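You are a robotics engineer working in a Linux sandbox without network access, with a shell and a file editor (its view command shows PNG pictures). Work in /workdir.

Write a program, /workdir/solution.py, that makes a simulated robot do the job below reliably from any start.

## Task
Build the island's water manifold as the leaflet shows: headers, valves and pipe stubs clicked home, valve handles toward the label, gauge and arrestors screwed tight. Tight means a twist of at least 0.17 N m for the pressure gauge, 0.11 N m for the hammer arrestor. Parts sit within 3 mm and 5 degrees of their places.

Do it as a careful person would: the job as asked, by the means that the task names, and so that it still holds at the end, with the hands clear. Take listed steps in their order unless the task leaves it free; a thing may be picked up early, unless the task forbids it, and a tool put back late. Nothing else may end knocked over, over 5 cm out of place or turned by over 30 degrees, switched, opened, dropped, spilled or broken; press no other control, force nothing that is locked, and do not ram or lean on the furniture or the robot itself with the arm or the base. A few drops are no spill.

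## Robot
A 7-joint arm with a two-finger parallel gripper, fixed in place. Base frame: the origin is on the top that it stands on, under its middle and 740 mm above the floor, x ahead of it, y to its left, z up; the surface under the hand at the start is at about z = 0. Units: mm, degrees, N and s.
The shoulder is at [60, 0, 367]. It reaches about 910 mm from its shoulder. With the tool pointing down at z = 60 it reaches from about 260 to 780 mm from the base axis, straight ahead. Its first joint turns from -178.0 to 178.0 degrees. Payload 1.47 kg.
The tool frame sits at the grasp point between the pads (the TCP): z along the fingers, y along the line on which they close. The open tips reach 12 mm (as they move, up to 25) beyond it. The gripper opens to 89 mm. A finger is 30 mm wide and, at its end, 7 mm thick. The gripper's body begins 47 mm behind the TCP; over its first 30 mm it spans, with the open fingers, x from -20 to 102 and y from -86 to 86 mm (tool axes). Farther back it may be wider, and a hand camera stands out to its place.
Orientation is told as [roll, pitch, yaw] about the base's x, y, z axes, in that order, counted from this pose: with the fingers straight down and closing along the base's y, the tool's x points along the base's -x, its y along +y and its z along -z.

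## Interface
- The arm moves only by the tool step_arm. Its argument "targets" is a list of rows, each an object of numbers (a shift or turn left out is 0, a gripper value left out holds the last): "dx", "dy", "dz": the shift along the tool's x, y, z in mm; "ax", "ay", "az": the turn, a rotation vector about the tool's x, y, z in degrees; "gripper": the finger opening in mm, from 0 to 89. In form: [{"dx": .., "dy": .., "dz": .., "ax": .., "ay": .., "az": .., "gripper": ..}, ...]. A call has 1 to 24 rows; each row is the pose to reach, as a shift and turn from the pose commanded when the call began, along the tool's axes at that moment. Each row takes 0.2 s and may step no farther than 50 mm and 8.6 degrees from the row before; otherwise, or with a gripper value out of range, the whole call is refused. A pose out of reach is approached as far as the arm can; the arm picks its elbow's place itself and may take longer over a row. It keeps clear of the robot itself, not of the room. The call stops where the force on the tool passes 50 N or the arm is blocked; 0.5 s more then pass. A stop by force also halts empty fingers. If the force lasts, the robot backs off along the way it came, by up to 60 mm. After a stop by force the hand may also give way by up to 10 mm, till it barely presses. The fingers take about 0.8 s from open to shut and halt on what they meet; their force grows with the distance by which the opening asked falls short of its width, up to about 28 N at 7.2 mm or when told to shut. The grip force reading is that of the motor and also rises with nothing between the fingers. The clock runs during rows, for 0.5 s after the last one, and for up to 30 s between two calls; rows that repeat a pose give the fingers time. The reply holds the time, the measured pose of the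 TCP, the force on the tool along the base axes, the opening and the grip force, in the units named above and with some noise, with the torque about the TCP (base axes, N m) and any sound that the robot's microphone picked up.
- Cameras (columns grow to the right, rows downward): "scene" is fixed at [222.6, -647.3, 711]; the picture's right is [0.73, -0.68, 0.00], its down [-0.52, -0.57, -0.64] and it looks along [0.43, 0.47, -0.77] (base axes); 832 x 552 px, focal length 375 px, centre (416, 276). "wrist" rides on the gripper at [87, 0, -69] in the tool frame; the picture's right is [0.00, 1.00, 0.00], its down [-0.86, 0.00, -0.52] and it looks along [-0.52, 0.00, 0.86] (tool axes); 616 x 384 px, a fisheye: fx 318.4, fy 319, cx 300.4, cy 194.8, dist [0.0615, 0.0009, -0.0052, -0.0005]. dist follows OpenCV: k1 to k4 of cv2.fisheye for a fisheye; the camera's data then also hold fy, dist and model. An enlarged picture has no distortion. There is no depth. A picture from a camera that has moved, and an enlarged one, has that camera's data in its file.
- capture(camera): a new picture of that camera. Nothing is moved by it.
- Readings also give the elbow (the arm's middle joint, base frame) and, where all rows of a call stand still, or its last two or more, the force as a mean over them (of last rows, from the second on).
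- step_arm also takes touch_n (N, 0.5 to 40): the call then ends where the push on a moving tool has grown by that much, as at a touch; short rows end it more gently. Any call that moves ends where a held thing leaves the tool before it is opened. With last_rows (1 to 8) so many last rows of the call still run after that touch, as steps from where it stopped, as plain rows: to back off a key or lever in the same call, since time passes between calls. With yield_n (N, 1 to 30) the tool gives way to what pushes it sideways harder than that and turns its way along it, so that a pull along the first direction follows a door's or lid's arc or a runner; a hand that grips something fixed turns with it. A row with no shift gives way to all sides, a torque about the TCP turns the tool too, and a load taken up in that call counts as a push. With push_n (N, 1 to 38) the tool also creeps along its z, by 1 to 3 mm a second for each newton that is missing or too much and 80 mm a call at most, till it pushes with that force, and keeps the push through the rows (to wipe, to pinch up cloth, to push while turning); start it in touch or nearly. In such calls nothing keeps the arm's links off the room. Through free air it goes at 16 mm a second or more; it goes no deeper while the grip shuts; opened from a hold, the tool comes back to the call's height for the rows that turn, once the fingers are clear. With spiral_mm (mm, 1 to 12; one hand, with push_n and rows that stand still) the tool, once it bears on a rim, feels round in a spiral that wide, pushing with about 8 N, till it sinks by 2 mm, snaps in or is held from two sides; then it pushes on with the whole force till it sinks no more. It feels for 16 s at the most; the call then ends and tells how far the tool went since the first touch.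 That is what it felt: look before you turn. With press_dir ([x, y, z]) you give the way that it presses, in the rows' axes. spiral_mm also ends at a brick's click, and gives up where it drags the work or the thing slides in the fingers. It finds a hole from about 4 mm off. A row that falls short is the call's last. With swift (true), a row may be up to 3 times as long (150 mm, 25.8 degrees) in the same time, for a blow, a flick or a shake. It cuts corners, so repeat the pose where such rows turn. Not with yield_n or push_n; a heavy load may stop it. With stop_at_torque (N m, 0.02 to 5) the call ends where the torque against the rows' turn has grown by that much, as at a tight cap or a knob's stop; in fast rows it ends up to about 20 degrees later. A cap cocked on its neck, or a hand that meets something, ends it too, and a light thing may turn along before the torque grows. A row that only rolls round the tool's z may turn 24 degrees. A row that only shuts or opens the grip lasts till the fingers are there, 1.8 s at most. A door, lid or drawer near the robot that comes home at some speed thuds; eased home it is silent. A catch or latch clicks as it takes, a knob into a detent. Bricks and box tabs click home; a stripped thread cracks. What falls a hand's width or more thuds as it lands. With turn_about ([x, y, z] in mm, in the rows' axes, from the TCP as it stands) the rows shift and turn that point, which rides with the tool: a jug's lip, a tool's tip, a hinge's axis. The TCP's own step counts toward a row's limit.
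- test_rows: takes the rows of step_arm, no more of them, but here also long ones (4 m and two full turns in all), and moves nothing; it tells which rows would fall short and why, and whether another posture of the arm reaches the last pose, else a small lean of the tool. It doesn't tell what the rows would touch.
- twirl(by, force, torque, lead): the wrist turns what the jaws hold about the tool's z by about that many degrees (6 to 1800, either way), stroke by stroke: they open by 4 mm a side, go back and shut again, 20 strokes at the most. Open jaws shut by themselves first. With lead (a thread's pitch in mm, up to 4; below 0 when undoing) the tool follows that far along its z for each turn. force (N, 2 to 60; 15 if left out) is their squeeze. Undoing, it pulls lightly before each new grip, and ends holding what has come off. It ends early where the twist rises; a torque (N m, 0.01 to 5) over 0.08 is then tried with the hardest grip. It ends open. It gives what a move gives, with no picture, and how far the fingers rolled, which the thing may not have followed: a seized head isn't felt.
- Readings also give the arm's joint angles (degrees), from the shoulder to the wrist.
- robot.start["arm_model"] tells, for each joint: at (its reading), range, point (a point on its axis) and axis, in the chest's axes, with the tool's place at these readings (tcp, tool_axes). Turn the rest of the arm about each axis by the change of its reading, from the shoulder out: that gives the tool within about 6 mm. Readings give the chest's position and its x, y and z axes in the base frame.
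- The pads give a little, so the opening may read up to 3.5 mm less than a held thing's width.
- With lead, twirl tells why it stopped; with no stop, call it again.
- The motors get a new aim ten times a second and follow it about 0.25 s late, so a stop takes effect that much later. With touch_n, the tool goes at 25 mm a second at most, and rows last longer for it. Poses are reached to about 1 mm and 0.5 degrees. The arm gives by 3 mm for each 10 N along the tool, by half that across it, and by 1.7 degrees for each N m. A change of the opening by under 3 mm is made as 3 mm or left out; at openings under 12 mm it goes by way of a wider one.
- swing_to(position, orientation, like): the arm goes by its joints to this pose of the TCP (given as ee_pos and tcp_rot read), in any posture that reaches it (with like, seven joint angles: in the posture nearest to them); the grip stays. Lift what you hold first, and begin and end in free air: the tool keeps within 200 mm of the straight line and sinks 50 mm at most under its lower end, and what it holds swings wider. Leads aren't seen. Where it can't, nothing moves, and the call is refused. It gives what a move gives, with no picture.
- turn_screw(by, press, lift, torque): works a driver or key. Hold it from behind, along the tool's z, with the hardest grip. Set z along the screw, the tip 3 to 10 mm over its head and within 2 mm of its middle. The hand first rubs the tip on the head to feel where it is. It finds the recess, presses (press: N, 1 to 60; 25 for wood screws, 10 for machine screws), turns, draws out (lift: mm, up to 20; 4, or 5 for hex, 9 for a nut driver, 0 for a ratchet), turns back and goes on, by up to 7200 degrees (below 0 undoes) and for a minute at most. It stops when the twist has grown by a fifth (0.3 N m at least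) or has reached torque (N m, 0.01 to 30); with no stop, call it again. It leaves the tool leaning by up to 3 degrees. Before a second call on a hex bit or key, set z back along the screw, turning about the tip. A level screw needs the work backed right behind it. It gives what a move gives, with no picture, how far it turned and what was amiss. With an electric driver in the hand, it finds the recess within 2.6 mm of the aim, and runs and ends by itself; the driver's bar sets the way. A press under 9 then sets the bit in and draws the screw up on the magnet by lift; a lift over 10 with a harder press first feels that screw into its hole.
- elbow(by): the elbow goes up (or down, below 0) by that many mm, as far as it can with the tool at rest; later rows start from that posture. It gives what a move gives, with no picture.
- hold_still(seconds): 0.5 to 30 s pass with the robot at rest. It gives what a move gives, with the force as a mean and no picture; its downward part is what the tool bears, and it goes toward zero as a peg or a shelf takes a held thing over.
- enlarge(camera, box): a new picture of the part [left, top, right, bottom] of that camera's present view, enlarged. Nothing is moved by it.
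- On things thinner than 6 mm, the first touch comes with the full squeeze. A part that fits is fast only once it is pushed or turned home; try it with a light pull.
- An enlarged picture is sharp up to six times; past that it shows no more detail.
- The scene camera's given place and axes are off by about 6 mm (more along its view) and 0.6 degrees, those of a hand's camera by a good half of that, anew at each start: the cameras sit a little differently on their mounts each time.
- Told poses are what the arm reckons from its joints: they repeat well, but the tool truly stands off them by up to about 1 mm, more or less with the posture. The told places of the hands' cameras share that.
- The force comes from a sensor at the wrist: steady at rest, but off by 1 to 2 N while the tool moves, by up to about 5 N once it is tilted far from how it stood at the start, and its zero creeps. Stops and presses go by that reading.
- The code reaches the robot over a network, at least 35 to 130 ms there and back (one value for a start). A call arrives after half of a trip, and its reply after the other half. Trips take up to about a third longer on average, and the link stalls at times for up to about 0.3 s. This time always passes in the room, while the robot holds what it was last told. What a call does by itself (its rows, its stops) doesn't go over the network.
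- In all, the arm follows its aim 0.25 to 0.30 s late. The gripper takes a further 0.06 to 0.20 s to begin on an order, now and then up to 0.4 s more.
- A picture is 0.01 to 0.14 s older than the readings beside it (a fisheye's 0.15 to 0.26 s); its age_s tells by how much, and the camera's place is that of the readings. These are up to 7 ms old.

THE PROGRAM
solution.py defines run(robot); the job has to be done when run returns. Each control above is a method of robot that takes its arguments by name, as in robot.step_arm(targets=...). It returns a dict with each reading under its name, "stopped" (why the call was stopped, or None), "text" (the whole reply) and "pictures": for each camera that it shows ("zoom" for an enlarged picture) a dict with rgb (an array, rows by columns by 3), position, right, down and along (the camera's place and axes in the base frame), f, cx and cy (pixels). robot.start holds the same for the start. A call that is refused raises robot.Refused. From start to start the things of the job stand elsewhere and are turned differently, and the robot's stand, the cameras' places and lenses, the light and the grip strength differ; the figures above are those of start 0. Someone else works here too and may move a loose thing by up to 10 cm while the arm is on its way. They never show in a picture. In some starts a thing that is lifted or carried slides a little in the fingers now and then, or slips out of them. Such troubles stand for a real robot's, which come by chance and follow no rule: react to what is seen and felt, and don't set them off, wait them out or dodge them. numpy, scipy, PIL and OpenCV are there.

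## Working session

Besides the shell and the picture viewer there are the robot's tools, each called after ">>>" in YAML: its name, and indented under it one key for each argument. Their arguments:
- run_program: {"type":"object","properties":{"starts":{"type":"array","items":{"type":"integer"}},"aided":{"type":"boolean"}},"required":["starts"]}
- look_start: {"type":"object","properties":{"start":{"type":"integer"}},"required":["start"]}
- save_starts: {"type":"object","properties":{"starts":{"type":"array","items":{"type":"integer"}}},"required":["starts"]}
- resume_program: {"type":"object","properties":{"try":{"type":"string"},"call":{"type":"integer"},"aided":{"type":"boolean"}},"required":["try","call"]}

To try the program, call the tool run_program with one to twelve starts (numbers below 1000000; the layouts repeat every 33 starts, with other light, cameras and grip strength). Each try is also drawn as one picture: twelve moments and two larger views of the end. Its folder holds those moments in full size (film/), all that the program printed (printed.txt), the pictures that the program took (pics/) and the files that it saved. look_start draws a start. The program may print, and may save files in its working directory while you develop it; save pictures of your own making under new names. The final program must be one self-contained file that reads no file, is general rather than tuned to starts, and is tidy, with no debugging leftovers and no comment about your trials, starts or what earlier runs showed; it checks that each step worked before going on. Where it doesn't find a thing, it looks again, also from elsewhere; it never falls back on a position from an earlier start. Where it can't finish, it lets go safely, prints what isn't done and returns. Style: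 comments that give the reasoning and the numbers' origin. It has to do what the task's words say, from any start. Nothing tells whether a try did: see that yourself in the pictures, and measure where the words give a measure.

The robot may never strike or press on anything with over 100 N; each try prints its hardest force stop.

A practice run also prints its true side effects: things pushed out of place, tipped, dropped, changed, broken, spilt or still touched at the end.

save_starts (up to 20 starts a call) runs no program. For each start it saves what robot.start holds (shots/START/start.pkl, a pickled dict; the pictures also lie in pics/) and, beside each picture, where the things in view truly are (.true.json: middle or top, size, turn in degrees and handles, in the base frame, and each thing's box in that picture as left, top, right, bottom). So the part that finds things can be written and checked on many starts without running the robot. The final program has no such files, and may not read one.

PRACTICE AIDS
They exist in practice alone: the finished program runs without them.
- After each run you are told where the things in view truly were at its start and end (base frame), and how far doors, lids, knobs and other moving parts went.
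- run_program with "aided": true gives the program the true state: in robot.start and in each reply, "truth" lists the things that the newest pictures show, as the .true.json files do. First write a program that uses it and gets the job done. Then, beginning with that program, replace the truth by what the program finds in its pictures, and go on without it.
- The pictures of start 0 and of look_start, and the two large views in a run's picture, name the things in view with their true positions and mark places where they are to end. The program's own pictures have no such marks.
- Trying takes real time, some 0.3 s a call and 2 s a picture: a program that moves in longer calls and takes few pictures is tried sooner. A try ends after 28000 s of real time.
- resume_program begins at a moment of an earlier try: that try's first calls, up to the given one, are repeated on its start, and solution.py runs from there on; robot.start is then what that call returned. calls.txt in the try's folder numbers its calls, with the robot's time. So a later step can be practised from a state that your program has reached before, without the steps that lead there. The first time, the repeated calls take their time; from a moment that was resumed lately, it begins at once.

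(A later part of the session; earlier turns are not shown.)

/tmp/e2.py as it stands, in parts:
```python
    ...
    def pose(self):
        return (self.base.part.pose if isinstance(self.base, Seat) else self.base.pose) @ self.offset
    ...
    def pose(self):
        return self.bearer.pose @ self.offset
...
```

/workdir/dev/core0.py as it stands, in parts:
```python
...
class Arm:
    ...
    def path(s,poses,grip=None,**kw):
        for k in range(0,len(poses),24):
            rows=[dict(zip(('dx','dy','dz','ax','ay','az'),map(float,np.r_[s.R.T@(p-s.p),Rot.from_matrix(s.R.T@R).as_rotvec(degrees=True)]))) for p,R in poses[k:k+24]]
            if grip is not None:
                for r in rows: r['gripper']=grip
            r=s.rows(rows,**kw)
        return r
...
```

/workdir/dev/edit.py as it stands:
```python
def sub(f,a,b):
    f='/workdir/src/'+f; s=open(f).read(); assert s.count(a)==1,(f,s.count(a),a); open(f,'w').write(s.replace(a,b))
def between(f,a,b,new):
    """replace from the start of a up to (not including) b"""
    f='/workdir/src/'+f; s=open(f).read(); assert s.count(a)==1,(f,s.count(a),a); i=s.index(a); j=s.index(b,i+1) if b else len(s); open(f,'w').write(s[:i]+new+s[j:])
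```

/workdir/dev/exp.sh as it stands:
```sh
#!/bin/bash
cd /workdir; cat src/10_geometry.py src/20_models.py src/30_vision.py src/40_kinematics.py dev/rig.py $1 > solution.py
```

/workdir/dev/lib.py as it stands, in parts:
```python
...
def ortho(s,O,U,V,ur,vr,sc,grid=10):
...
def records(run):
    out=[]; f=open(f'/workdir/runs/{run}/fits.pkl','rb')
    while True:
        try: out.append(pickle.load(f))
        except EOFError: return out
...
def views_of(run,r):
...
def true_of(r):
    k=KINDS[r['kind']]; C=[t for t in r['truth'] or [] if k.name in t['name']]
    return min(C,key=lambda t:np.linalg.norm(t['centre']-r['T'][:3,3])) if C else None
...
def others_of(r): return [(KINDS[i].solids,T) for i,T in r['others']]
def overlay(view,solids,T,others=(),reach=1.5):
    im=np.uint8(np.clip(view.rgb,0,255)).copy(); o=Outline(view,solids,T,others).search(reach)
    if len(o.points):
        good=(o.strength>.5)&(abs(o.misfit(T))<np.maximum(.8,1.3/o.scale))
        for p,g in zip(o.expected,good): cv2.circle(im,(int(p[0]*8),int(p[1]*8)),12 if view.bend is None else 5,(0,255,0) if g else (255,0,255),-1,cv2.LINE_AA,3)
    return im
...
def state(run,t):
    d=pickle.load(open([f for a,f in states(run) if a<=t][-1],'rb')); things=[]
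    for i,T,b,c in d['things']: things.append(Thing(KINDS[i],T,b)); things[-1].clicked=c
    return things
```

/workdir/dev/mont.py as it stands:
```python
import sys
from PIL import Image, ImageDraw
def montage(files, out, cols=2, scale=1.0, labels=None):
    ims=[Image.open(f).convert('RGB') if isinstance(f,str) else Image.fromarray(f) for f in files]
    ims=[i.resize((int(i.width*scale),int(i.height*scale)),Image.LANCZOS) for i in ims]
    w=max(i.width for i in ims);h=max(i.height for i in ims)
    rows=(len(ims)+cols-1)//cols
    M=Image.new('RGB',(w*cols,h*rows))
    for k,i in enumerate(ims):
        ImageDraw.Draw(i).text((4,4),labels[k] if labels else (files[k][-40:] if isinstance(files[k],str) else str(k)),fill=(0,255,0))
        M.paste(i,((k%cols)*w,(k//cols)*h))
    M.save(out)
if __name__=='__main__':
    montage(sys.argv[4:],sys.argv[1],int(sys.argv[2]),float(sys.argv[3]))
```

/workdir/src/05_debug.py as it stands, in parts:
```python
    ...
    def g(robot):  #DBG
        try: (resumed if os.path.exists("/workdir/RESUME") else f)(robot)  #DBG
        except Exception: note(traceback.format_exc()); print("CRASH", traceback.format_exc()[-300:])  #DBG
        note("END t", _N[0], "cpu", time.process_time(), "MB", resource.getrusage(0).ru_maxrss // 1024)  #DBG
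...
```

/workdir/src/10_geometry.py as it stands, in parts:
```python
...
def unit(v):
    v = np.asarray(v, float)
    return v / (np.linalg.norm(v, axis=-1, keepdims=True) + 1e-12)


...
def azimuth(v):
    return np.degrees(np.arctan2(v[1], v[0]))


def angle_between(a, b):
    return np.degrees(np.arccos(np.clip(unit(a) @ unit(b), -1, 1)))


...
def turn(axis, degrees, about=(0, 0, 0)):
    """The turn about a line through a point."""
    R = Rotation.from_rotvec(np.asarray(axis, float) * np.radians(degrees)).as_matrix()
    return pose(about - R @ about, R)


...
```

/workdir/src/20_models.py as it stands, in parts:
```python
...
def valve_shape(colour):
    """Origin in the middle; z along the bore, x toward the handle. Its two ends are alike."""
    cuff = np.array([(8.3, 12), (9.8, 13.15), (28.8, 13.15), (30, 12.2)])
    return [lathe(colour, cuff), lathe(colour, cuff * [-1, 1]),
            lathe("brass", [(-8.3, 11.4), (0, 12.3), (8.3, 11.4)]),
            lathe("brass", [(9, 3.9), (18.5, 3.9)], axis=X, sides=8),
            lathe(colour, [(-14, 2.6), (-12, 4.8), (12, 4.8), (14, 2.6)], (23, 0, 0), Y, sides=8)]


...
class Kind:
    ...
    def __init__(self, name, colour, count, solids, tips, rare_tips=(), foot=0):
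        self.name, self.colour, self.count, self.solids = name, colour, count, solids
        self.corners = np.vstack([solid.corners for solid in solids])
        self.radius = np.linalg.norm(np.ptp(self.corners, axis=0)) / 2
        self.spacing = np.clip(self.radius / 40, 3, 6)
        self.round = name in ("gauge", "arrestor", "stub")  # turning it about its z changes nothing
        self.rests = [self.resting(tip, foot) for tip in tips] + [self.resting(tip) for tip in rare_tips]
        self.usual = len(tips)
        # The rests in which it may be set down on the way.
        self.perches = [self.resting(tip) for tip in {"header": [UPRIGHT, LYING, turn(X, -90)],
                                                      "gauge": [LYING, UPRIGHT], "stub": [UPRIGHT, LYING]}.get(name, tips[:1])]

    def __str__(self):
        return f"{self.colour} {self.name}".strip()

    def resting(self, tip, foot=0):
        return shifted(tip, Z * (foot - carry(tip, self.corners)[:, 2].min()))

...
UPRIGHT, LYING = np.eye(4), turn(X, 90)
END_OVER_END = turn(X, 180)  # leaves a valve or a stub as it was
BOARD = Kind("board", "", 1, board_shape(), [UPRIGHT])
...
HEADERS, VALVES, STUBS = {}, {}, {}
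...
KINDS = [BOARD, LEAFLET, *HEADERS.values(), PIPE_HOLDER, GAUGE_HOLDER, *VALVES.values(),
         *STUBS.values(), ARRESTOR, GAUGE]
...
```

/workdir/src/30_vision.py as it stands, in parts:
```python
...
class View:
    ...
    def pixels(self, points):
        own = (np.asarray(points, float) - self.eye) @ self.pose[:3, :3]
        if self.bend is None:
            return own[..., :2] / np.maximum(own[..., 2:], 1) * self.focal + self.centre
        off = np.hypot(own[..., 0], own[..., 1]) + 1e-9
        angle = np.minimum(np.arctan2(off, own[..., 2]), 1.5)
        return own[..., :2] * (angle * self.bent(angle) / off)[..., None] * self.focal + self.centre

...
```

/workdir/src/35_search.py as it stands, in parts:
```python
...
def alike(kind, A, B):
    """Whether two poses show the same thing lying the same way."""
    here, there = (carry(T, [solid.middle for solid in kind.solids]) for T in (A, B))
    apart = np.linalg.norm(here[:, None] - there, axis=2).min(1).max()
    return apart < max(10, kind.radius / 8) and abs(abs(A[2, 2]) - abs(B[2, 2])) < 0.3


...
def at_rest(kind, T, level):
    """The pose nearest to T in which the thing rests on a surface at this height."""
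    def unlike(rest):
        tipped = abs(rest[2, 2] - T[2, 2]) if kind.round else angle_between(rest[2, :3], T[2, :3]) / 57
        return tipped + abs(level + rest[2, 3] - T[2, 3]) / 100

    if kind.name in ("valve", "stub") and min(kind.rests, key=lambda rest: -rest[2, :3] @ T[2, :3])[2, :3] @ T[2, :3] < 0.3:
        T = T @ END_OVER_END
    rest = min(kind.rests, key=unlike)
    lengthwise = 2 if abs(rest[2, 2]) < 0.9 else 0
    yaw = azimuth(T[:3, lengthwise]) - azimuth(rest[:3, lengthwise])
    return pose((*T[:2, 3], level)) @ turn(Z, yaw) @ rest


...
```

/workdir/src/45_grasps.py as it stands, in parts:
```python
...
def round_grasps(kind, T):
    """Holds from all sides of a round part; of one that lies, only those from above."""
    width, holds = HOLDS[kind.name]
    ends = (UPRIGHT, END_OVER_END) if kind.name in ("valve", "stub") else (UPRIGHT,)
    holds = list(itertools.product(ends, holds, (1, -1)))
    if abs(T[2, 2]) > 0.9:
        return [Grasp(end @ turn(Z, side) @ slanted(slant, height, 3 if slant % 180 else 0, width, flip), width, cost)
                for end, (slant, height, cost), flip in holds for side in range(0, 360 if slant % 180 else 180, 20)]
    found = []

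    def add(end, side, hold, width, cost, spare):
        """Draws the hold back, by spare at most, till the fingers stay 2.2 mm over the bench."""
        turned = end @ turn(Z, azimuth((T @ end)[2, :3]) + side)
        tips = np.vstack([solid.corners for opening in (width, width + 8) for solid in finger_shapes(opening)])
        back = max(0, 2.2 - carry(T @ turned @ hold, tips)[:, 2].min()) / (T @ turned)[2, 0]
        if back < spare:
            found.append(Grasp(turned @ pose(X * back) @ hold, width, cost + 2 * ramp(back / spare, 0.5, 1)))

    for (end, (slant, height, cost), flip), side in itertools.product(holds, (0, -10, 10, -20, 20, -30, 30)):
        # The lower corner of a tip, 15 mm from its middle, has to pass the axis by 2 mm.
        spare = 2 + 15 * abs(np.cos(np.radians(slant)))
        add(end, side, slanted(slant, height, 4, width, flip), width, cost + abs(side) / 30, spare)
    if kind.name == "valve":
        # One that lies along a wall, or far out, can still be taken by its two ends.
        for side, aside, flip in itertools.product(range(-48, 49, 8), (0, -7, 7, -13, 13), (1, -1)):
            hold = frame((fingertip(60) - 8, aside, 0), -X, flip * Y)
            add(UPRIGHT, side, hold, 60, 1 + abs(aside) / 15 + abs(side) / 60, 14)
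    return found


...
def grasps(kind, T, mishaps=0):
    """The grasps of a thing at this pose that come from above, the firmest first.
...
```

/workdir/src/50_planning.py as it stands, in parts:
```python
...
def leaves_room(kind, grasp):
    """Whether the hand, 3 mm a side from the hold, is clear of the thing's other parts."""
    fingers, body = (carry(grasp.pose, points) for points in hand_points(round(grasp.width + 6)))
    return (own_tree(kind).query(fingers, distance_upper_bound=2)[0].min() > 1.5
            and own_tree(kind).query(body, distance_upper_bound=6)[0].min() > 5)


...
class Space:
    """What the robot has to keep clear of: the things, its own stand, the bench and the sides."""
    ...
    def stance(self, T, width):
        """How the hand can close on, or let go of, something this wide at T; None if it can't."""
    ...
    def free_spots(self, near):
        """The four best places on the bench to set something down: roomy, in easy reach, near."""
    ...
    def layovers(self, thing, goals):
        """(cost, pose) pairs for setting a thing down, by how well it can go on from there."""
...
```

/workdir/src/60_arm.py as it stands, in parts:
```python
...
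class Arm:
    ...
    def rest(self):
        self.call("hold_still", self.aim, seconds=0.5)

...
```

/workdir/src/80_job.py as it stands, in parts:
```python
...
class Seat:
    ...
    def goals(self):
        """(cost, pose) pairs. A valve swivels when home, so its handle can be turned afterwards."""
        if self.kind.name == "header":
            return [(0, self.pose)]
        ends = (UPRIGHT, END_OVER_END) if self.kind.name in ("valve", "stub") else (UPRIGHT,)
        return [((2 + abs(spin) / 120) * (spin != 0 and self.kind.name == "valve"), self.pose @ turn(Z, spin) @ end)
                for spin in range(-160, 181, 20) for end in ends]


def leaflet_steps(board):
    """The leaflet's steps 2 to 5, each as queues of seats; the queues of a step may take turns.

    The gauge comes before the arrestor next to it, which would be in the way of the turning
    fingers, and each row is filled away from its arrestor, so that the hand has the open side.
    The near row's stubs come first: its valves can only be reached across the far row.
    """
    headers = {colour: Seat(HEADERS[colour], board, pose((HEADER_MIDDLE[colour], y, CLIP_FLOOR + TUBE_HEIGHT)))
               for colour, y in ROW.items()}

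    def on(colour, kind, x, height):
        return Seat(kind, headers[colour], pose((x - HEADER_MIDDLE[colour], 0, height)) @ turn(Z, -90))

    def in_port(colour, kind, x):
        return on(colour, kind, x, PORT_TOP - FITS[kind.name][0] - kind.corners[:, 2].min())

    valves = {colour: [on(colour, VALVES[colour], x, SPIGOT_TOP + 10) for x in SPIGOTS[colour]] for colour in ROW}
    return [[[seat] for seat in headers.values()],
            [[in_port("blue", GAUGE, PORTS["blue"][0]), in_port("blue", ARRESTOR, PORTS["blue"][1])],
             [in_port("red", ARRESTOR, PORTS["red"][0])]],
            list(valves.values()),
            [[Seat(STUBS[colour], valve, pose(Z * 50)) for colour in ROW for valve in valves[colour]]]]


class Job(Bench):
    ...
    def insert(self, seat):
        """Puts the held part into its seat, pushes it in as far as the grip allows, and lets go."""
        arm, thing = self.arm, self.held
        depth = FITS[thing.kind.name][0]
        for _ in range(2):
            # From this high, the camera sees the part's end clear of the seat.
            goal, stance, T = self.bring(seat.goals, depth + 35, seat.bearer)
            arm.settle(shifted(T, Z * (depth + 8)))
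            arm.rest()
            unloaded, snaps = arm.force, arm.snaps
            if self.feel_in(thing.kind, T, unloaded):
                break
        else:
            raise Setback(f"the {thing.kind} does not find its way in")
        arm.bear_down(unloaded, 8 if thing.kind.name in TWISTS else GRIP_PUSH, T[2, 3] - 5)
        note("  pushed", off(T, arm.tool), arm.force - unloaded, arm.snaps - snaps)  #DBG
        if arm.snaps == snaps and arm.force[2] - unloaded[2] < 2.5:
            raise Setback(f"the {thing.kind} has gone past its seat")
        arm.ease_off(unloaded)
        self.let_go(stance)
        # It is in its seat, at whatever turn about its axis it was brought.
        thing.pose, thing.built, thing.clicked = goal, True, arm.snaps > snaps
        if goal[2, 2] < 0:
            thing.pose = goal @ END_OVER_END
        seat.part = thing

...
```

```bash
cd /workdir && for s in 1 3 12; do echo "== $s"; grep -B9 -m1 'does not click home' runs/033_start$s/log.txt | cut -c1-150; done; echo; grep -h -e ' pushed' -e ' touch ' -e ' pressed' runs/033_start{5,7,17}/log.txt | cut -c1-120 | sed -n 1,0p; grep -e plan -e layover -e 'set down' runs/033_start17/log.txt | cut -c1-130 | head -30
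```

```text
== 1
  pushed d=[ 0.7  1.5 -0.6] r=[ 0.4 -1.   0. ] [ 0.5 -2.9 23. ] 0
   ! 1279.00 step_arm {'touch_n': 4} {'stopped': 'stopped in row 20: the force on the tool changed by as much as was asked; the commanded po'}
  touch d=[ 0.1 -0.6  0.6] r=[ 0.  0. -0.] [0.1 0.2 0.6] tilt 0.00 w 13.30
  rocked 1.50 d=[-0.5 -0.8  0.2] r=[-0.1 -0.2  0.1] [-0.4 -1.  37. ]
  rocked 3 d=[-0.8 -0.9  0.2] r=[-0.1 -0.2  0.1] [ 0.  -0.7 36.7]
  rocked 4.50 d=[-0.9 -0.9  0.2] r=[-0.1 -0.3  0.1] [ 0.4 -0.1 37.2]
  pressed d=[-0.9 -0.9  0.2] r=[-0.1 -0.3  0.1] [ 0.4 -0.1 37.2] 0
   ! 1304.00 step_arm  {'stopped': 'stopped in row 9: the held thing left the tool; the commanded pose is now the measured one'}
  measure blue valve 1 0.50 d=[ 0.6 -1.1  0.5] r=[-0.  -0.1  1.7]
SETBACK blue valve the blue valve does not click home t 1318.60
== 3
  insert red valve of 20 [0. 0.] F [ 0.4 -0.1 -0.2] [-0.1 -0.3 14.7] d=[-0.1 -0.3 14.7] r=[ 0.  -0.   0.2] tilt 59.47
  pushed d=[-0.4  0.4  0.5] r=[ 0.6 -0.5  0.4] [-0.7 -2.2 20.9] 0
   ! 1101.00 step_arm {'touch_n': 4} {'stopped': 'stopped in row 20: the force on the tool changed by as much as was asked; the commanded po'}
  touch d=[ 0.5 -0.3  0.5] r=[ 0.2  0.1 -0. ] [-0.1  0.4  0.7] tilt 0.00 w 13.20
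  rocked 1.50 d=[-0.2  2.2 -0. ] r=[-0.5 -0.6 -0. ] [-2.7  6.  41.5]
  rocked 3 d=[-0.2  2.3 -0. ] r=[-0.5 -0.6  0.1] [-2.9  5.4 41.4]
  rocked 4.50 d=[-0.1  2.5 -0. ] r=[-0.5 -0.6 -0. ] [-2.9  5.4 41.3]
  pressed d=[-0.1  2.5 -0. ] r=[-0.5 -0.6 -0. ] [-2.9  5.4 41.3] 0
  measure red valve 1 0.51 d=[ 0.8 -0.2  0.4] r=[ 0.  -0.2 -7. ]
SETBACK red valve the red valve does not click home t 1137.50
== 12
  pushed d=[ 0.9 -2.3  0.5] r=[-1.6 -0.1  0.1] [ 0.1  2.9 22.4] 0
   ! 1399.70 step_arm {'touch_n': 4} {'stopped': 'stopped in row 20: the force on the tool changed by as much as was asked; the commanded po'}
  touch d=[ 0.7 -0.4  0.6] r=[ 0.  -0.1  0.1] [-0.   0.2  0.6] tilt 0.00 w 13.20
  rocked 1.50 d=[-0.6  0.4  0.1] r=[-1.  -0.3 -0.1] [-3.8  5.2 39.6]
  rocked 3 d=[-1.5  1.  -0.2] r=[-1.  -0.5 -0.3] [-5.6  4.9 40.2]
   ! 1421.30 step_arm  {'stopped': 'stopped in row 1: the held thing left the tool; the commanded pose is now the measured one'}
  rocked 4.50 d=[-2.1  1.4  0.5] r=[-0.8  0.2 -0.4] [-0.1  0.3  0. ]
  pressed d=[-2.1  1.4  0.5] r=[-0.8  0.2 -0.4] [-0.1  0.3  0. ] 0
  measure blue valve 1 0.72 d=[ 0.3 -0.8  0.1] r=[ 0.1  0.1 -3.3]
SETBACK blue valve the blue valve does not click home t 1427.60

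  pushed d=[-1.3 -0.2  1.3] r=[-0.1 -0.1 -0.1] [ 0.4  1.7 24.4] 0
plan blue header [287.   52.9  21. ] 2.22 t 114.00
plan blue header [286.   52.6  21. ] 2.86 t 149.90
plan red header [216.8 338.6  19.8] None t 256.20
  layover (np.float64(22.0), array([525.5, 280.6,  19.2]))
  set down red header [525.5 280.6  19.2] short by 2.42 [-0.4  0.1 -2.4]
plan red header [523.1 281.5  19.8] None t 312.90
  layover (np.float64(21.7), array([525.5, 280.6,  19.2]))
  set down red header [525.5 280.6  19.2] short by 3.29 [-0.1 -0.1 -2.8]
plan red header [523.2 282.5  19.8] None t 363.20
  layover (np.float64(21.7), array([525.5, 280.6,  19.2]))
  set down red header [525.5 280.6  19.2] short by 1.50 [ 0.  -0.1 -2.9]
plan red header [525.3 280.4  19.8] None t 413.60
  layover (np.float64(21.7), array([525.5, 280.6,  19.2]))
  set down red header [525.5 280.6  19.2] short by 1.12 [-0.2  0.1 -2.8]
plan red header [525.7 280.9  19.8] None t 456.90
  layover (np.float64(21.7), array([525.5, 280.6,  19.2]))
  set down red header [525.5 280.6  19.2] short by 1.17 [-0.1  0.  -2.5]
plan red header [525.9 280.4  19.8] None t 500.00
  layover (np.float64(21.7), array([525.5, 280.6,  19.2]))
  set down red header [525.5 280.6  19.2] short by 1.32 [-0.1  0.  -2.8]
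plan red header [525.7 280.4  19.8] None t 543.10
  layover (np.float64(21.7), array([525.5, 280.6,  19.2]))
  set down red header [525.5 280.6  19.2] short by 1.17 [ 0.3  0.1 -2.6]
plan red header [525.1 280.5  19.8] None t 585.70
  layover (np.float64(21.7), array([525.5, 280.6,  19.2]))
  set down red header [525.5 280.6  19.2] short by 1.09 [-0.1  0.1 -2.5]
plan red header [526.  280.   19.8] None t 629.40
  layover (np.float64(21.7), array([525.5, 280.6,  19.2]))
  set down red header [525.5 280.6  19.2] short by 1.24 [ 0.1  0.1 -2.8]
plan red header [525.9 280.6  19.8] None t 672.20
```

```bash
cd /workdir && grep -ho "'heard': '[^']*'" runs/033*/trace.txt | sort | uniq -c; awk '$1>1225 && $1<1262' runs/033_start1/trace.txt | cut -c1-150 | sed 's/ M .*q [^]]*]//' | tail -32
```

```text
     56 'heard': 'snap'
      1 'heard': 'thud, thud'
1226.30 swing_to   [ 170.4 -171.4  216.9] e [-0.2  0.3  0.6] F [-0.8  0.2 -0.4] 
1227.70 swing_to   [ 197.4 -139.8  255.3] e [-0.2  0.1  0.5] F [-0.6  0.2 -0.6] 
1228.70 swing_to   [ 198.1 -139.7  196.1] e [ 0.6 -0.6 -0.2] F [-0.6  0.  -0.3] 
1230.00 step_arm 4 {'touch_n': 6} [ 197.4 -139.6  181.5] e [-0.1 -0.5  0.2] F [-1.1  0.2 -0.5]
1231.10 hold_still   [ 197.4 -139.5  181.7] e [-0.1 -0.4  0.4] F [-0.9  0.4 -0.4] 
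1232.20 hold_still   [ 197.4 -139.5  181.7] e [-0.1 -0.4  0.4] F [-1.   0.4 -0.4] 
1234.20 step_arm 6 {'touch_n': 6} [ 198.2 -139.4  154.7] e [ 0.2 -0.2  0.3] F [-0.5  0.5 -0.3] M [-11.   0.  -6.] w 25.70 q [-76   5 -14 160  44  71  
1235.30 hold_still   [ 198.1 -139.3  154.8] e [ 0.1 -0.1  0.4] F [-0.5  0.5 -0.3] 
1236.00 step_arm 1 {'touch_n': 6} [ 198.2 -139.6  149.6] e [ 0.2 -0.4  0.2] F [-0.6  0.5 -0.4] M [-10.  -1.  -7.] w 25.70 q [-76   6 -14 159  44  70  
1238.20 step_arm 8 {'touch_n': 5} [ 197.9 -138.9  140.8] e [-0.1  0.3  0.4] F [-0.5  0.6 -0.2] M [-12.   2.  -6.] w 25.70 q [-76   9 -14 159  45  69  
1239.20 step_arm 2  [ 197.9 -139.1  139.7] e [-0.4 -0.3  0.8] F [-0.7  0.5 -0.3] 
1240.20 step_arm 2  [ 198.9 -138.7  137.9] e [ 0.2 -0.2  0.5] F [-1.3  0.2  0. ] 
1241.20 step_arm 2  [ 199.5 -139.   136.1] e [ 0.6 -0.8  0.2] F [-1.1  0.7  0. ] 
1242.10 step_arm 2  [ 199.4 -138.3  135.1] e [ 0.2 -0.4  0.7] F [-1.3 -0.4 -0.3] 
1242.90 step_arm 1  [ 199.4 -138.2  133.7] e [-0.1 -0.5  0.8] F [-0.7  0.   0.1] 
1243.90 step_arm 2  [ 199.6 -137.6  132.1] e [-0.2 -0.2  0.6] F [-1.2 -1.1 -0.5] 
1244.70 step_arm 1  [ 200.6 -137.1  130.2] e [0.5 0.3 0.2] F [-2.7  1.2  1.2] 
1245.60 step_arm 2  [ 200.3 -137.4  129.1] e [ 0.3 -0.5  0.5] F [-1.7  0.9  2. ] 
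1246.60 step_arm 2  [ 199.9 -136.8  127.5] e [ 0.5 -1.   0.4] F [-1.1 -1.4  1.1] 
1247.60 step_arm 2  [ 200.  -137.2  127.2] e [-0.4 -0.6  1.5] F [-2.8 -0.3  8.5] 
1248.60 step_arm 2  [ 199.4 -136.8  127.1] e [ 0.8 -1.   1.3] F [-0.9 -2.5 11.7] 
1249.30 step_arm 1  [ 198.6 -136.8  127. ] e [-0.7 -0.1  1.3] F [-0.5 -2.5 15.5] 
1250.10 step_arm 1  [ 198.4 -136.8  126.9] e [-0.1 -0.2  1.3] F [-1.2 -3.3 19.1] 
1250.90 step_arm 1  [ 198.9 -137.4  126. ] e [ 0.6 -0.2 -0.2] F [-1.7 -1.8 19.7] 
1251.70 step_arm 1  [ 198.9 -137.4  126. ] e [0.7 0.1 0.4] F [-1.5 -1.9 19.5] 
1252.50 step_arm 1  [ 198.7 -137.6  125.8] e [0.6 0.1 0.9] F [-0.2 -2.3 22. ] 
1253.20 step_arm 1  [ 198.7 -137.7  125.8] e [0.6 0.4 1.1] F [ 0.  -2.4 22.7] 
1254.60 step_arm 4  [ 199.1 -138.4  125.7] e [-0.4  2.8 -4.5] F [-1.4  0.8  8.6] 
1255.60 step_arm 2  [ 199.4 -138.6  125.8] e [ 0.2  0.9 -1.6] F [-3.   2.6  1.6] 
1257.10 step_arm 1  [ 200.  -141.1  125.8] e [ 0.6 -2.5  0. ] F [-1.   0.8  0.5] 
1258.70 step_arm 5 {'touch_n': 12} [ 200.1 -140.9  145.4] e [ 0.1  0.2 -0.4] F [-0.4  0.7  0.7] M [-15.   4.  -6.] w 32.40 q [-76   8 -14 159  45  70 
1261.30 step_arm 4 {'touch_n': 12} [ 199.7 -141.4  196. ] e [-0.1 -0.5  0.2] F [-0.7  0.5 -0.1] M [-7. -6. -8.] w 32.40 q [-76  -5 -16 161  39  76  19
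```

```bash
cd /workdir && export OMP_NUM_THREADS=1 OPENBLAS_NUM_THREADS=1; cat > /tmp/t4.py <<'E'
from lib import *
ims=[]
for run in sorted(os.path.basename(p) for p in glob.glob('/workdir/runs/03[23]_*')):
    o=[]
    for r in records(run):
        k=KINDS[r['kind']]
        if r['tag']=='hold' and k.name=='valve' and abs(r['T'][2,2])>.9:
            t=true_of(r)
            if t: o.append('%+d/%d/%d'%(np.sign(r['T'][2,2]),t['tilt'],round(((azimuth(r['T'][:3,0])-t['yaw']+180)%360-180)/90)*90))
    print(run,*o)
for run,t in [('033_start12',1427),('033_start3',1137),('033_start5',1000),('033_start7',1100)]:
    r=min([r for r in records(run) if r['tag']=='measure' and KINDS[r['kind']].name=='valve'],key=lambda r:abs(r['t']-t))
    ims.append(np.uint8(np.clip(views_of(run,r)[0].rgb,0,255))[108:508,108:508])
Image.fromarray(np.hstack(ims)).save('/tmp/a.png')
E
dev/py /tmp/t4.py
```

```text
032_start1 +1/1/-90 +1/1/-90
032_start2 +1/0/-90 +1/1/-90 +1/1/-90 +1/2/-90 +1/1/-90
032_start3 +1/1/-90 +1/1/-90 +1/1/-90
032_start7 +1/1/-90 +1/1/-90 +1/1/-90 +1/0/-90 +1/1/-90
033_start1 +1/1/-90 +1/0/-90 +1/0/-90 -1/179/90 -1/178/90
033_start12 +1/1/-90 +1/1/-90 +1/1/-90 +1/2/-90 -1/179/90
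033_start17 +1/1/-90 +1/1/-90 +1/0/-90
033_start3 +1/1/-90 +1/1/-90 -1/180/90 -1/179/90 +1/1/-90
033_start5 +1/1/-90 +1/1/-90 +1/1/-90 +1/0/-90 +1/1/-90
033_start7 +1/0/-90 +1/1/-90 +1/2/-90 +1/1/-90 +1/1/-90
```

View /tmp/a.png

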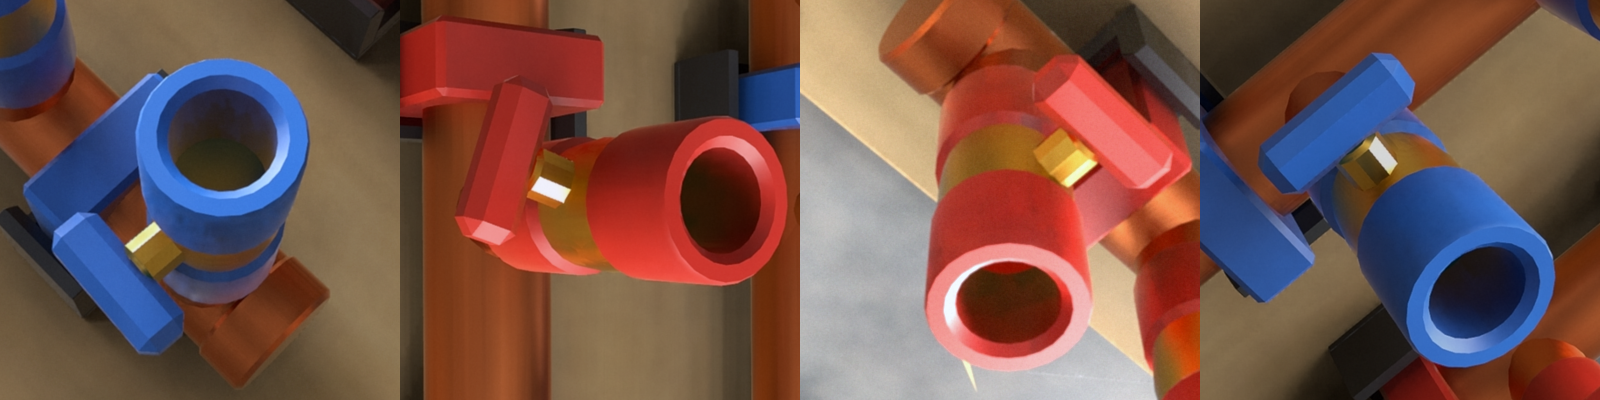

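```bash
cd /workdir && cat > /tmp/e5.py <<'E'
from edit import *
between('35_search.py','''    if kind.name in ("valve", "stub") and min(kind.rests''','''    lengthwise = 2 if abs(rest[2, 2]) < 0.9 else 0''','''    rest = min(kind.rests + [rest @ END_OVER_END for rest in kind.rests if kind.two_ended], key=unlike)
''')
sub('20_models.py','''        self.rests = [self.resting''','''        # Its ends look alike, but only the lower one, as it is laid out, grips in its seat.
        self.two_ended = name in ("valve", "stub")
        self.rests = [self.resting''')
between('20_models.py','''        self.perches = [''','''    def __str__(self):''','''        perches = {"header": tips, "gauge": [LYING, UPRIGHT], "stub": [UPRIGHT, LYING],
                   "valve": [tips[0], tips[0] @ END_OVER_END]}
        self.perches = [self.resting(tip) for tip in perches.get(name, tips[:1])]

''')
sub('20_models.py','''END_OVER_END = turn(X, 180)  # leaves a valve or a stub as it was''','''END_OVER_END = turn(X, 180)  # leaves a valve or a stub looking as it did''')
sub('20_models.py','''Origin in the middle; z along the bore, x toward the handle. Its two ends are alike.''','''Origin in the middle; z along the bore, x toward the handle.''')
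sub('45_grasps.py','if kind.name in ("valve", "stub") else (UPRIGHT,)','if kind.two_ended else (UPRIGHT,)')
between('80_job.py','''        ends = (UPRIGHT, END_OVER_END) if self.kind.name''','''def leaflet_steps(board):''','''        return [((2 + abs(spin) / 120) * (spin != 0 and self.kind.name == "valve"), self.pose @ turn(Z, spin))
                for spin in range(-160, 181, 20)]


''')
sub('80_job.py','''        if goal[2, 2] < 0:
            thing.pose = goal @ END_OVER_END
''','')
E
dev/py /tmp/e5.py
for s in 3 12 5; do grep -B3 -A3 -m1 'did not close' runs/033_start$s/log.txt | grep -v -e candidate | cut -c1-190; done; grep -B4 -m1 'met something' runs/033_start17/log.txt | cut -c1-190; grep -h 'passed its limit' runs/033*/log.txt | cut -c1-140;  grep -e 'plan red stub' -A2 runs/033_start3/log.txt | cut -c1-120 | head
```

```text
plan red valve [ 330.7 -463.2   13.2] 1.79 t 972.50
  pick red valve [ 330.9 -463.2   13. ] alone d=[ 0.6 -0.2  0. ] r=[0.2 0.3 0. ] both d=[ 0.2  0.  -0.2] r=[-0.1  1.   0. ]
  gripped 0.00 of 26.30 aim [ 0.3 -0.9  0.3] F [-0.2  0.4  0.9] tilt 22.23 open 32
SETBACK red valve the fingers did not close on the red valve t 990.50
lost sight of red valve [ 330.9 -463.2   13.2]
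SETBACK red valve something is no longer where it was t 1001.90
plan blue valve [ 479.5 -584.2   13.2] 2.62 t 1268.60
  pick blue valve [ 479.6 -583.6   13. ] alone d=[-0.3  1.2 -0. ] r=[ 1.9 -1.3  0.6] both d=[ 0.1  0.6 -0.3] r=[ 1.7 -1.3  0.2]
  gripped 0.00 of 26.30 aim [0.4 0.1 0.7] F [ 0.1  0.8 -0.3] tilt 40.04 open 32
SETBACK blue valve the fingers did not close on the blue valve t 1287.80
lost sight of blue valve [ 479.6 -583.6   13.2]
SETBACK blue valve something is no longer where it was t 1301.30
plan arrestor [244.1 143.3  12.4] 5.13 t 668.20
  pick arrestor [243.6 144.   12.1] alone d=[-0.5  1.  -0. ] r=[-0.  -0.1 -0.3] both d=[-0.5  0.7 -0.3] r=[-0.1 -0.1 -0.2]
  gripped 0.00 of 25 aim [-0.   0.5  0.3] F [-1.1 -0.4  1.5] tilt 28.01 open 31
SETBACK arrestor the fingers did not close on the arrestor t 682.90
lost sight of arrestor [243.6 144.   12.4]
SETBACK arrestor something is no longer where it was t 691.10
   ! 135.30 step_arm {'touch_n': 6} {'stopped': 'stopped in row 8: the force on the tool changed by as much as was asked; the commanded pos'}
   ! 136.40 step_arm {'touch_n': 6} {'stopped': 'stopped in row 1: the force on the tool changed by as much as was asked; the commanded pos'}
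   ! 137.50 step_arm {'touch_n': 6} {'stopped': 'stopped in row 1: the force on the tool changed by as much as was asked; the commanded pos'}
   ! 138.70 step_arm {'touch_n': 5} {'stopped': 'stopped in row 3: the force on the tool changed by as much as was asked; the commanded pos'}
SETBACK blue header the fingers met something on their way to the blue header t 138.70
   ! 1179.20 step_arm  {'stopped': 'stopped in row 2: the force on the tool passed its limit at 50 N (the readings are from af', 'heard': 's
   ! 1459.00 step_arm  {'stopped': 'stopped in row 10: the force on the tool passed its limit at 51 N (the readings are from a'}
   ! 1873.00 step_arm  {'stopped': 'stopped in row 14: the force on the tool passed its limit at 73 N (the readings are from a'}
   ! 1181.70 step_arm  {'stopped': 'stopped in row 2: the force on the tool passed its limit at 50 N (the readings are from af', 'heard': 's
plan red stub [ 271.6 -623.4   48. ] 0.70 t 2235.00
  pick red stub [ 271.4 -624.1   47.8] alone d=[-1.4 -0.5 -0. ] r=[ 0.  -0.   1.1] both d=[-0.2 -0.7 -0.1] r=[-0.   0.  
  gripped 15.60 of 16 aim [-0.2 -0.   0.3] F [0.1 0.1 0.1] tilt 20.01 open 22
```

```bash
cd /workdir && export OMP_NUM_THREADS=1 OPENBLAS_NUM_THREADS=1; grep -h -A1 rocked runs/033*/log.txt | grep pressed | awk '{print $NF}' | sort | uniq -c; awk '$1>128 && $1<141' runs/033_start17/trace.txt | cut -c1-175; grep 'gauge' runs/033_start1/fits.txt | cut -c1-100 | head -12;  grep 'gauge' runs/033_start12/fits.txt | cut -c1-100 | head -8; cat > /tmp/t5.py <<'E'
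from lib import *
ims=[]
for run,name,n in [('033_start1','gauge',[1,2,3,7]),('033_start12','gauge',[0,1,2]),('033_start12','stub',[-1])]:
    R=[r for r in records(run) if r['tag']=='confirm' and KINDS[r['kind']].name==name and r['met']<.55]
    for i in n:
        r=R[i]; k=KINDS[r['kind']]; v=views_of(run,r)[0]; im=overlay(v,k.solids,r['fitted'],others_of(r)); c=v.pixels(r['T'][:3,3]); h=int(70*v.focal[0]/np.linalg.norm(v.eye-r['T'][:3,3]))
        im=cv2.getRectSubPix(im,(2*h,2*h),tuple(map(float,c))); im=cv2.resize(im,(350,350),interpolation=cv2.INTER_CUBIC); cv2.putText(im,f"{run} {r['t']} {r['met']:.2f}",(3,12),0,.45,(255,255,0)); ims.append(im)
Image.fromarray(np.vstack([np.hstack(ims[:4]),np.hstack(ims[4:])])).save('/tmp/a.png')
E
dev/py /tmp/t5.py
```

```text
     34 0
128.30 swing_to   [322.9  85.9 106.1] e [-0.4 -0.4  0.3] F [-0.1  0.2  0. ] M [-3. -1.  2.] w 88.80 q [  21   12    4  145  -14   50 -143] 
129.60 step_arm 1  [322.9  85.9 106. ] e [-0.4 -0.4  0.2] F [-0.1  0.2  0.1] M [-2. -1.  2.] w 50.00 q [  21   12    4  145  -14   50 -143] 
130.70 hold_still   [322.9  85.9 106. ] e [-0.4 -0.4  0.2] F [-0.1  0.2  0.1] M [-1. -2.  2.] w 50.00 q [  21   12    4  145  -14   50 -143] 
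132.80 step_arm 1  [322.9  85.9 105.9] e [-0.4 -0.4  0.1] F [-0.1  0.1  0.1] M [-1. -3.  2.] w 34.00 q [  21   12    4  145  -14   50 -143] 
135.30 step_arm 8 {'touch_n': 6} [323.9  73.7  72.7] e [0.  0.5 2.6] F [ 0.3 -0.1  0.4] M [-5.  2.  3.] w 34.00 q [  20   18    2  145  -18   44 -142] {'stopped': 'stopped in 
136.40 step_arm 1 {'touch_n': 6} [323.9  74.   72.7] e [0.  0.8 2.6] F [0.1 0.  0.8] M [-6.  3.  1.] w 34.00 q [  20   18    2  145  -18   44 -142] {'stopped': 'stopped in row
137.50 step_arm 1 {'touch_n': 6} [323.7  73.7  72.6] e [-0.2  0.5  2.5] F [ 0.7 -0.5  0.8] M [-3.  0.  3.] w 34.00 q [  20   18    2  145  -18   44 -142] {'stopped': 'stopped 
138.70 step_arm 14 {'touch_n': 5} [323.7  73.7  72.4] e [-0.9 11.4 32.4] F [ 0.3 -0.3  0.5] M [-1.  2.  0.] w 34.00 q [  20   18    3  145  -18   44 -142] {'stopped': 'stopped
  confirm gauge holder [305.4 379.4  -2.5] 0.93 1.00 d=[-1.1  0.7  2.5] r=[ 0.7 -0.3  0.1]
  confirm gauge [315.7 506.5  21.1] 0.68 1.00 d=[-1.  -0.5  3.6] r=[ 0.5 -0.3  1.1]
  confirm gauge holder [304.3 380.    0. ] 0.97 0.98 d=[-0.7  0.1  0. ] r=[-0.1  0.2 -0. ]
  confirm gauge holder [303.6 380.1   0.1] 0.99 1.00 d=[-0.5  0.9  0.1] r=[ 0.1 -0.1  0.1]
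  confirm gauge [314.7 506.   24.7] 0.75 1.00 d=[-0.9 -0.4  0.8] r=[ 0.5 -0.4 -1. ]
  confirm gauge holder [303.1 381.    0.1] 0.98 0.71 d=[-1.   0.1 -0.2] r=[ 0.2  0.1 -0.2]
  confirm gauge holder [302.1 381.1  -0. ] 0.99 0.79 d=[ 0.6 -1.8  0.1] r=[-0.2 -0.   0.1]
  confirm gauge [313.8 505.6  25.6] 0.48 1.00 d=[ 0.4 -1.  -0. ] r=[-0.4  0.1 -1.7]
  confirm gauge holder [302.7 379.4   0.1] 1.00 1.00 d=[0.3 0.  0.1] r=[ 0.1 -0.1 -0. ]
  confirm gauge holder [303.  379.4   0.1] 0.99 0.79 d=[-0.2 -0.1 -0.1] r=[-0.1  0.1  0. ]
  confirm gauge [313.5 504.3  25.8] 0.50 1.00 d=[ 0.5  0.2 -0.2] r=[-0.2  0.1  2.4]
  confirm gauge [314.  504.5  25.6] 0.83 1.00 d=[-0.2  0.3  0.1] r=[-0.   0.  -0.6]
  confirm gauge holder [219.3 215.8   0.4] 0.74 1.00 d=[-1.2 -1.1  0.4] r=[-0.5 -0.1  0. ]
  confirm gauge [ 446.6 -131.3   24. ] 0.43 1.00 d=[-1.  -0.7  1.2] r=[ 1.3  1.8 -0.5]
  confirm gauge holder [218.1 214.6   0.8] 0.94 0.54 d=[-2.1 -0.2 -0.8] r=[ 0.5 -0.3  0.1]
  confirm gauge [ 443.3 -133.2   25.4] 0.74 0.40 d=[0.2 2.2 0.1] r=[ 1.   0.3 -0.2]
  confirm gauge holder [216.  214.4  -0. ] 0.97 0.71 d=[1.  0.7 0. ] r=[ 0.  0. -0.]
  confirm gauge [ 443.5 -131.    25.5] 0.57 0.96 d=[-1.2  0.3  0. ] r=[ 0.  -0.   1.5]
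  confirm gauge [ 442.3 -130.7   25.5] 0.46 0.70 d=[-0.3  0.3  0. ] r=[-0.1  0.1 -0.5]
  confirm gauge holder [217.  215.1   0. ] 0.98 0.96 d=[ 1.4 -2.5  0. ] r=[ 0.1  0.  -0. ]Traceback (most recent call last):
  File "/tmp/t5.py", line 6, in <module>
    r=R[i]; k=KINDS[r['kind']]; v=views_of(run,r)[0]; im=overlay(v,k.solids,r['fitted'],others_of(r)); c=v.pixels(r['T'][:3,3]); h=int(70*v.focal[0]/np.linalg.norm(v.eye-r['T'][:3,3]))
      ~^^^
IndexError: list index out of range
```

```bash
cd /workdir && export OMP_NUM_THREADS=1 OPENBLAS_NUM_THREADS=1; sed -i "s/\[1,2,3,7\]/[0,1,2,-1]/; s/'gauge',\[0,1,2\]),/'gauge',[0,1]),('033_start17','header',[0]),/; s/and r\['met'\]<.55\]/and (r['met']<.55 or name=='header' and r['t']>129)]/" /tmp/t5.py && dev/py /tmp/t5.py && echo ok
```

```text
ok
```

View /tmp/a.png

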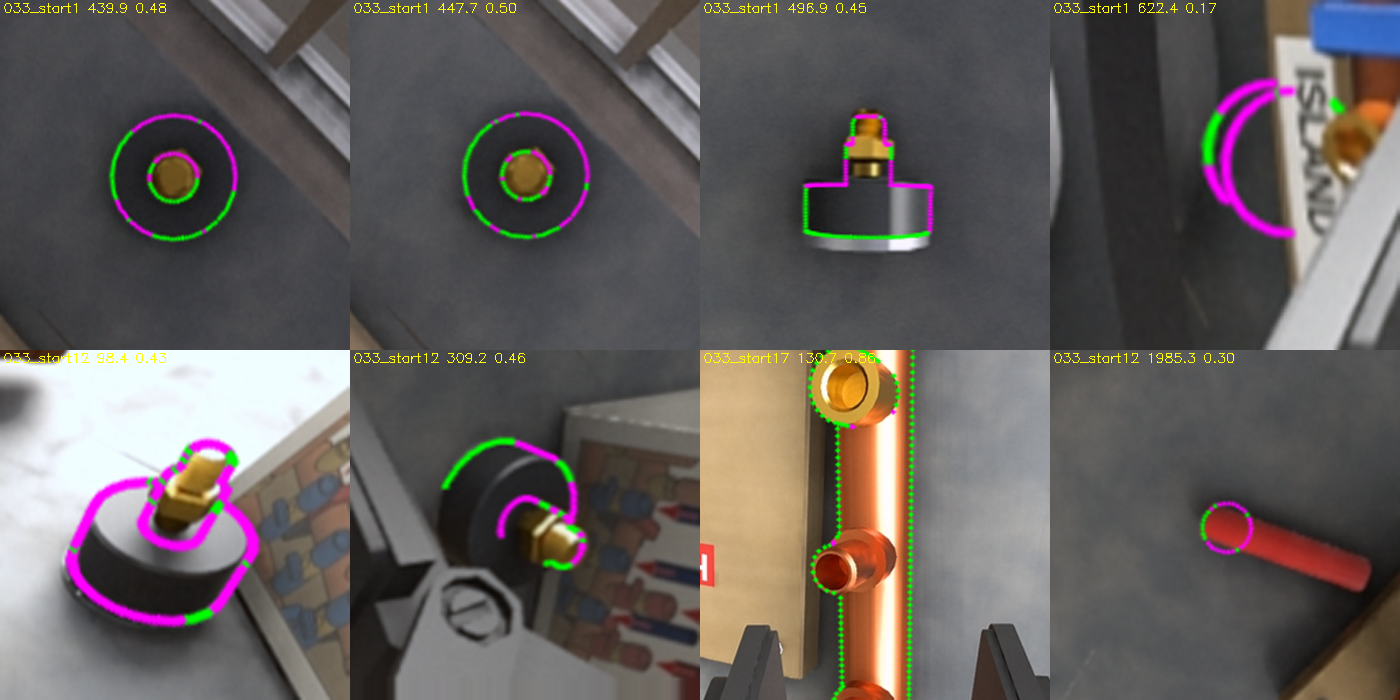

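```bash
cd /workdir && export OMP_NUM_THREADS=1 OPENBLAS_NUM_THREADS=1; cat > /tmp/t6.py <<'E'
from lib import *
ims=[]
R=[r for r in records('033_start1') if r['tag']=='confirm' and KINDS[r['kind']].name=='gauge' and abs(r['t']-496.9)<1]
for run,tag in (('033_start1',None),('033_start12','hold'),('033_start5','hold')):
    r=R[0] if not tag else [r for r in records(run) if r['tag']==tag and KINDS[r['kind']].name=='gauge'][-1]
    v=views_of(run,r)[0]; T=r['fitted']; a=T[:3,2]; U=unit(np.cross(a,v.eye-T[:3,3]))
    print(run,'view angle to axis',angle_between(a,v.eye-T[:3,3]))
    ims.append(ortho(v,T[:3,3],U,a,(-32,32),(-32,32),7,5))
Image.fromarray(np.hstack(ims)).save('/tmp/a.png')
import time
for t in (256,312):
    things=state('033_start17',t); h=[x for x in things if x.kind is HEADERS['red']][0]; S=Space([o for o in things if o is not h]); seat=leaflet_steps(things[0])[0][1][0]
    print('spots',np.round(S.free_spots(h.place)),h.pose[:3,:3].round(2).tolist())
    L=S.layovers(h,seat.goals); print([(round(c,1),T[:2,3].round().tolist(),round(azimuth(T[:3,0])),round(T[2,1],2)) for c,T in L if c<20])
    G=[g for g in grasps(h.kind,h.pose) if S.stance(h.pose@g.pose,g.width) and leaves_room(h.kind,g)]; print(len(G),sorted({round(np.degrees(np.arctan2(-g.pose[1,2],-g.pose[2,2]))) for g in G}))
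E
dev/py /tmp/t6.py
```

```text
033_start1 view angle to axis 91.0341204428936
033_start12 view angle to axis 106.00497934764792
033_start5 view angle to axis 73.37223891439325
spots [[ 525.  281.   -1.]
 [  15. -439.   -1.]
 [  16.  311.   -1.]
 [ 555.  101.   -1.]] [[-0.98, -0.0, -0.2], [-0.2, -0.0, 0.98], [-0.0, 1.0, -0.0]]
[(np.float64(0.7), [525.0, 281.0], 120, np.float64(0.0)), (np.float64(1.2), [525.0, 281.0], 120, np.float64(-0.24)), (np.float64(1.2), [525.0, 281.0], 120, np.float64(0.24)), (np.float64(0.7), [525.0, 281.0], 150, np.float64(0.0)), (np.float64(1.2), [525.0, 281.0], 150, np.float64(-0.24)), (np.float64(1.2), [525.0, 281.0], 150, np.float64(0.24)), (np.float64(0.7), [525.0, 281.0], -60, np.float64(0.0)), (np.float64(1.2), [525.0, 281.0], -60, np.float64(-0.24)), (np.float64(1.2), [525.0, 281.0], -60, np.float64(0.24)), (np.float64(0.7), [525.0, 281.0], -30, np.float64(0.0)), (np.float64(1.2), [525.0, 281.0], -30, np.float64(-0.24)), (np.float64(1.2), [525.0, 281.0], -30, np.float64(0.24))]
25 [70, 90]
spots [[ 525.  281.   -1.]
 [ 555.  101.   -1.]
 [  15. -439.   -1.]
 [ 375. -439.   -1.]] [[-0.86, -0.0, 0.5], [0.5, -0.0, 0.86], [0.0, 1.0, 0.0]]
[(np.float64(0.7), [525.0, 281.0], 120, np.float64(0.0)), (np.float64(1.2), [525.0, 281.0], 120, np.float64(-0.24)), (np.float64(1.2), [525.0, 281.0], 120, np.float64(0.24)), (np.float64(0.7), [525.0, 281.0], 150, np.float64(0.0)), (np.float64(1.2), [525.0, 281.0], 150, np.float64(-0.24)), (np.float64(1.2), [525.0, 281.0], 150, np.float64(0.24)), (np.float64(0.7), [525.0, 281.0], -60, np.float64(0.0)), (np.float64(1.2), [525.0, 281.0], -60, np.float64(-0.24)), (np.float64(1.2), [525.0, 281.0], -60, np.float64(0.24)), (np.float64(0.7), [525.0, 281.0], -30, np.float64(0.0)), (np.float64(1.2), [525.0, 281.0],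 -30, np.float64(-0.24)), (np.float64(1.2), [525.0, 281.0], -30, np.float64(0.24))]
31 [70, 90]
```

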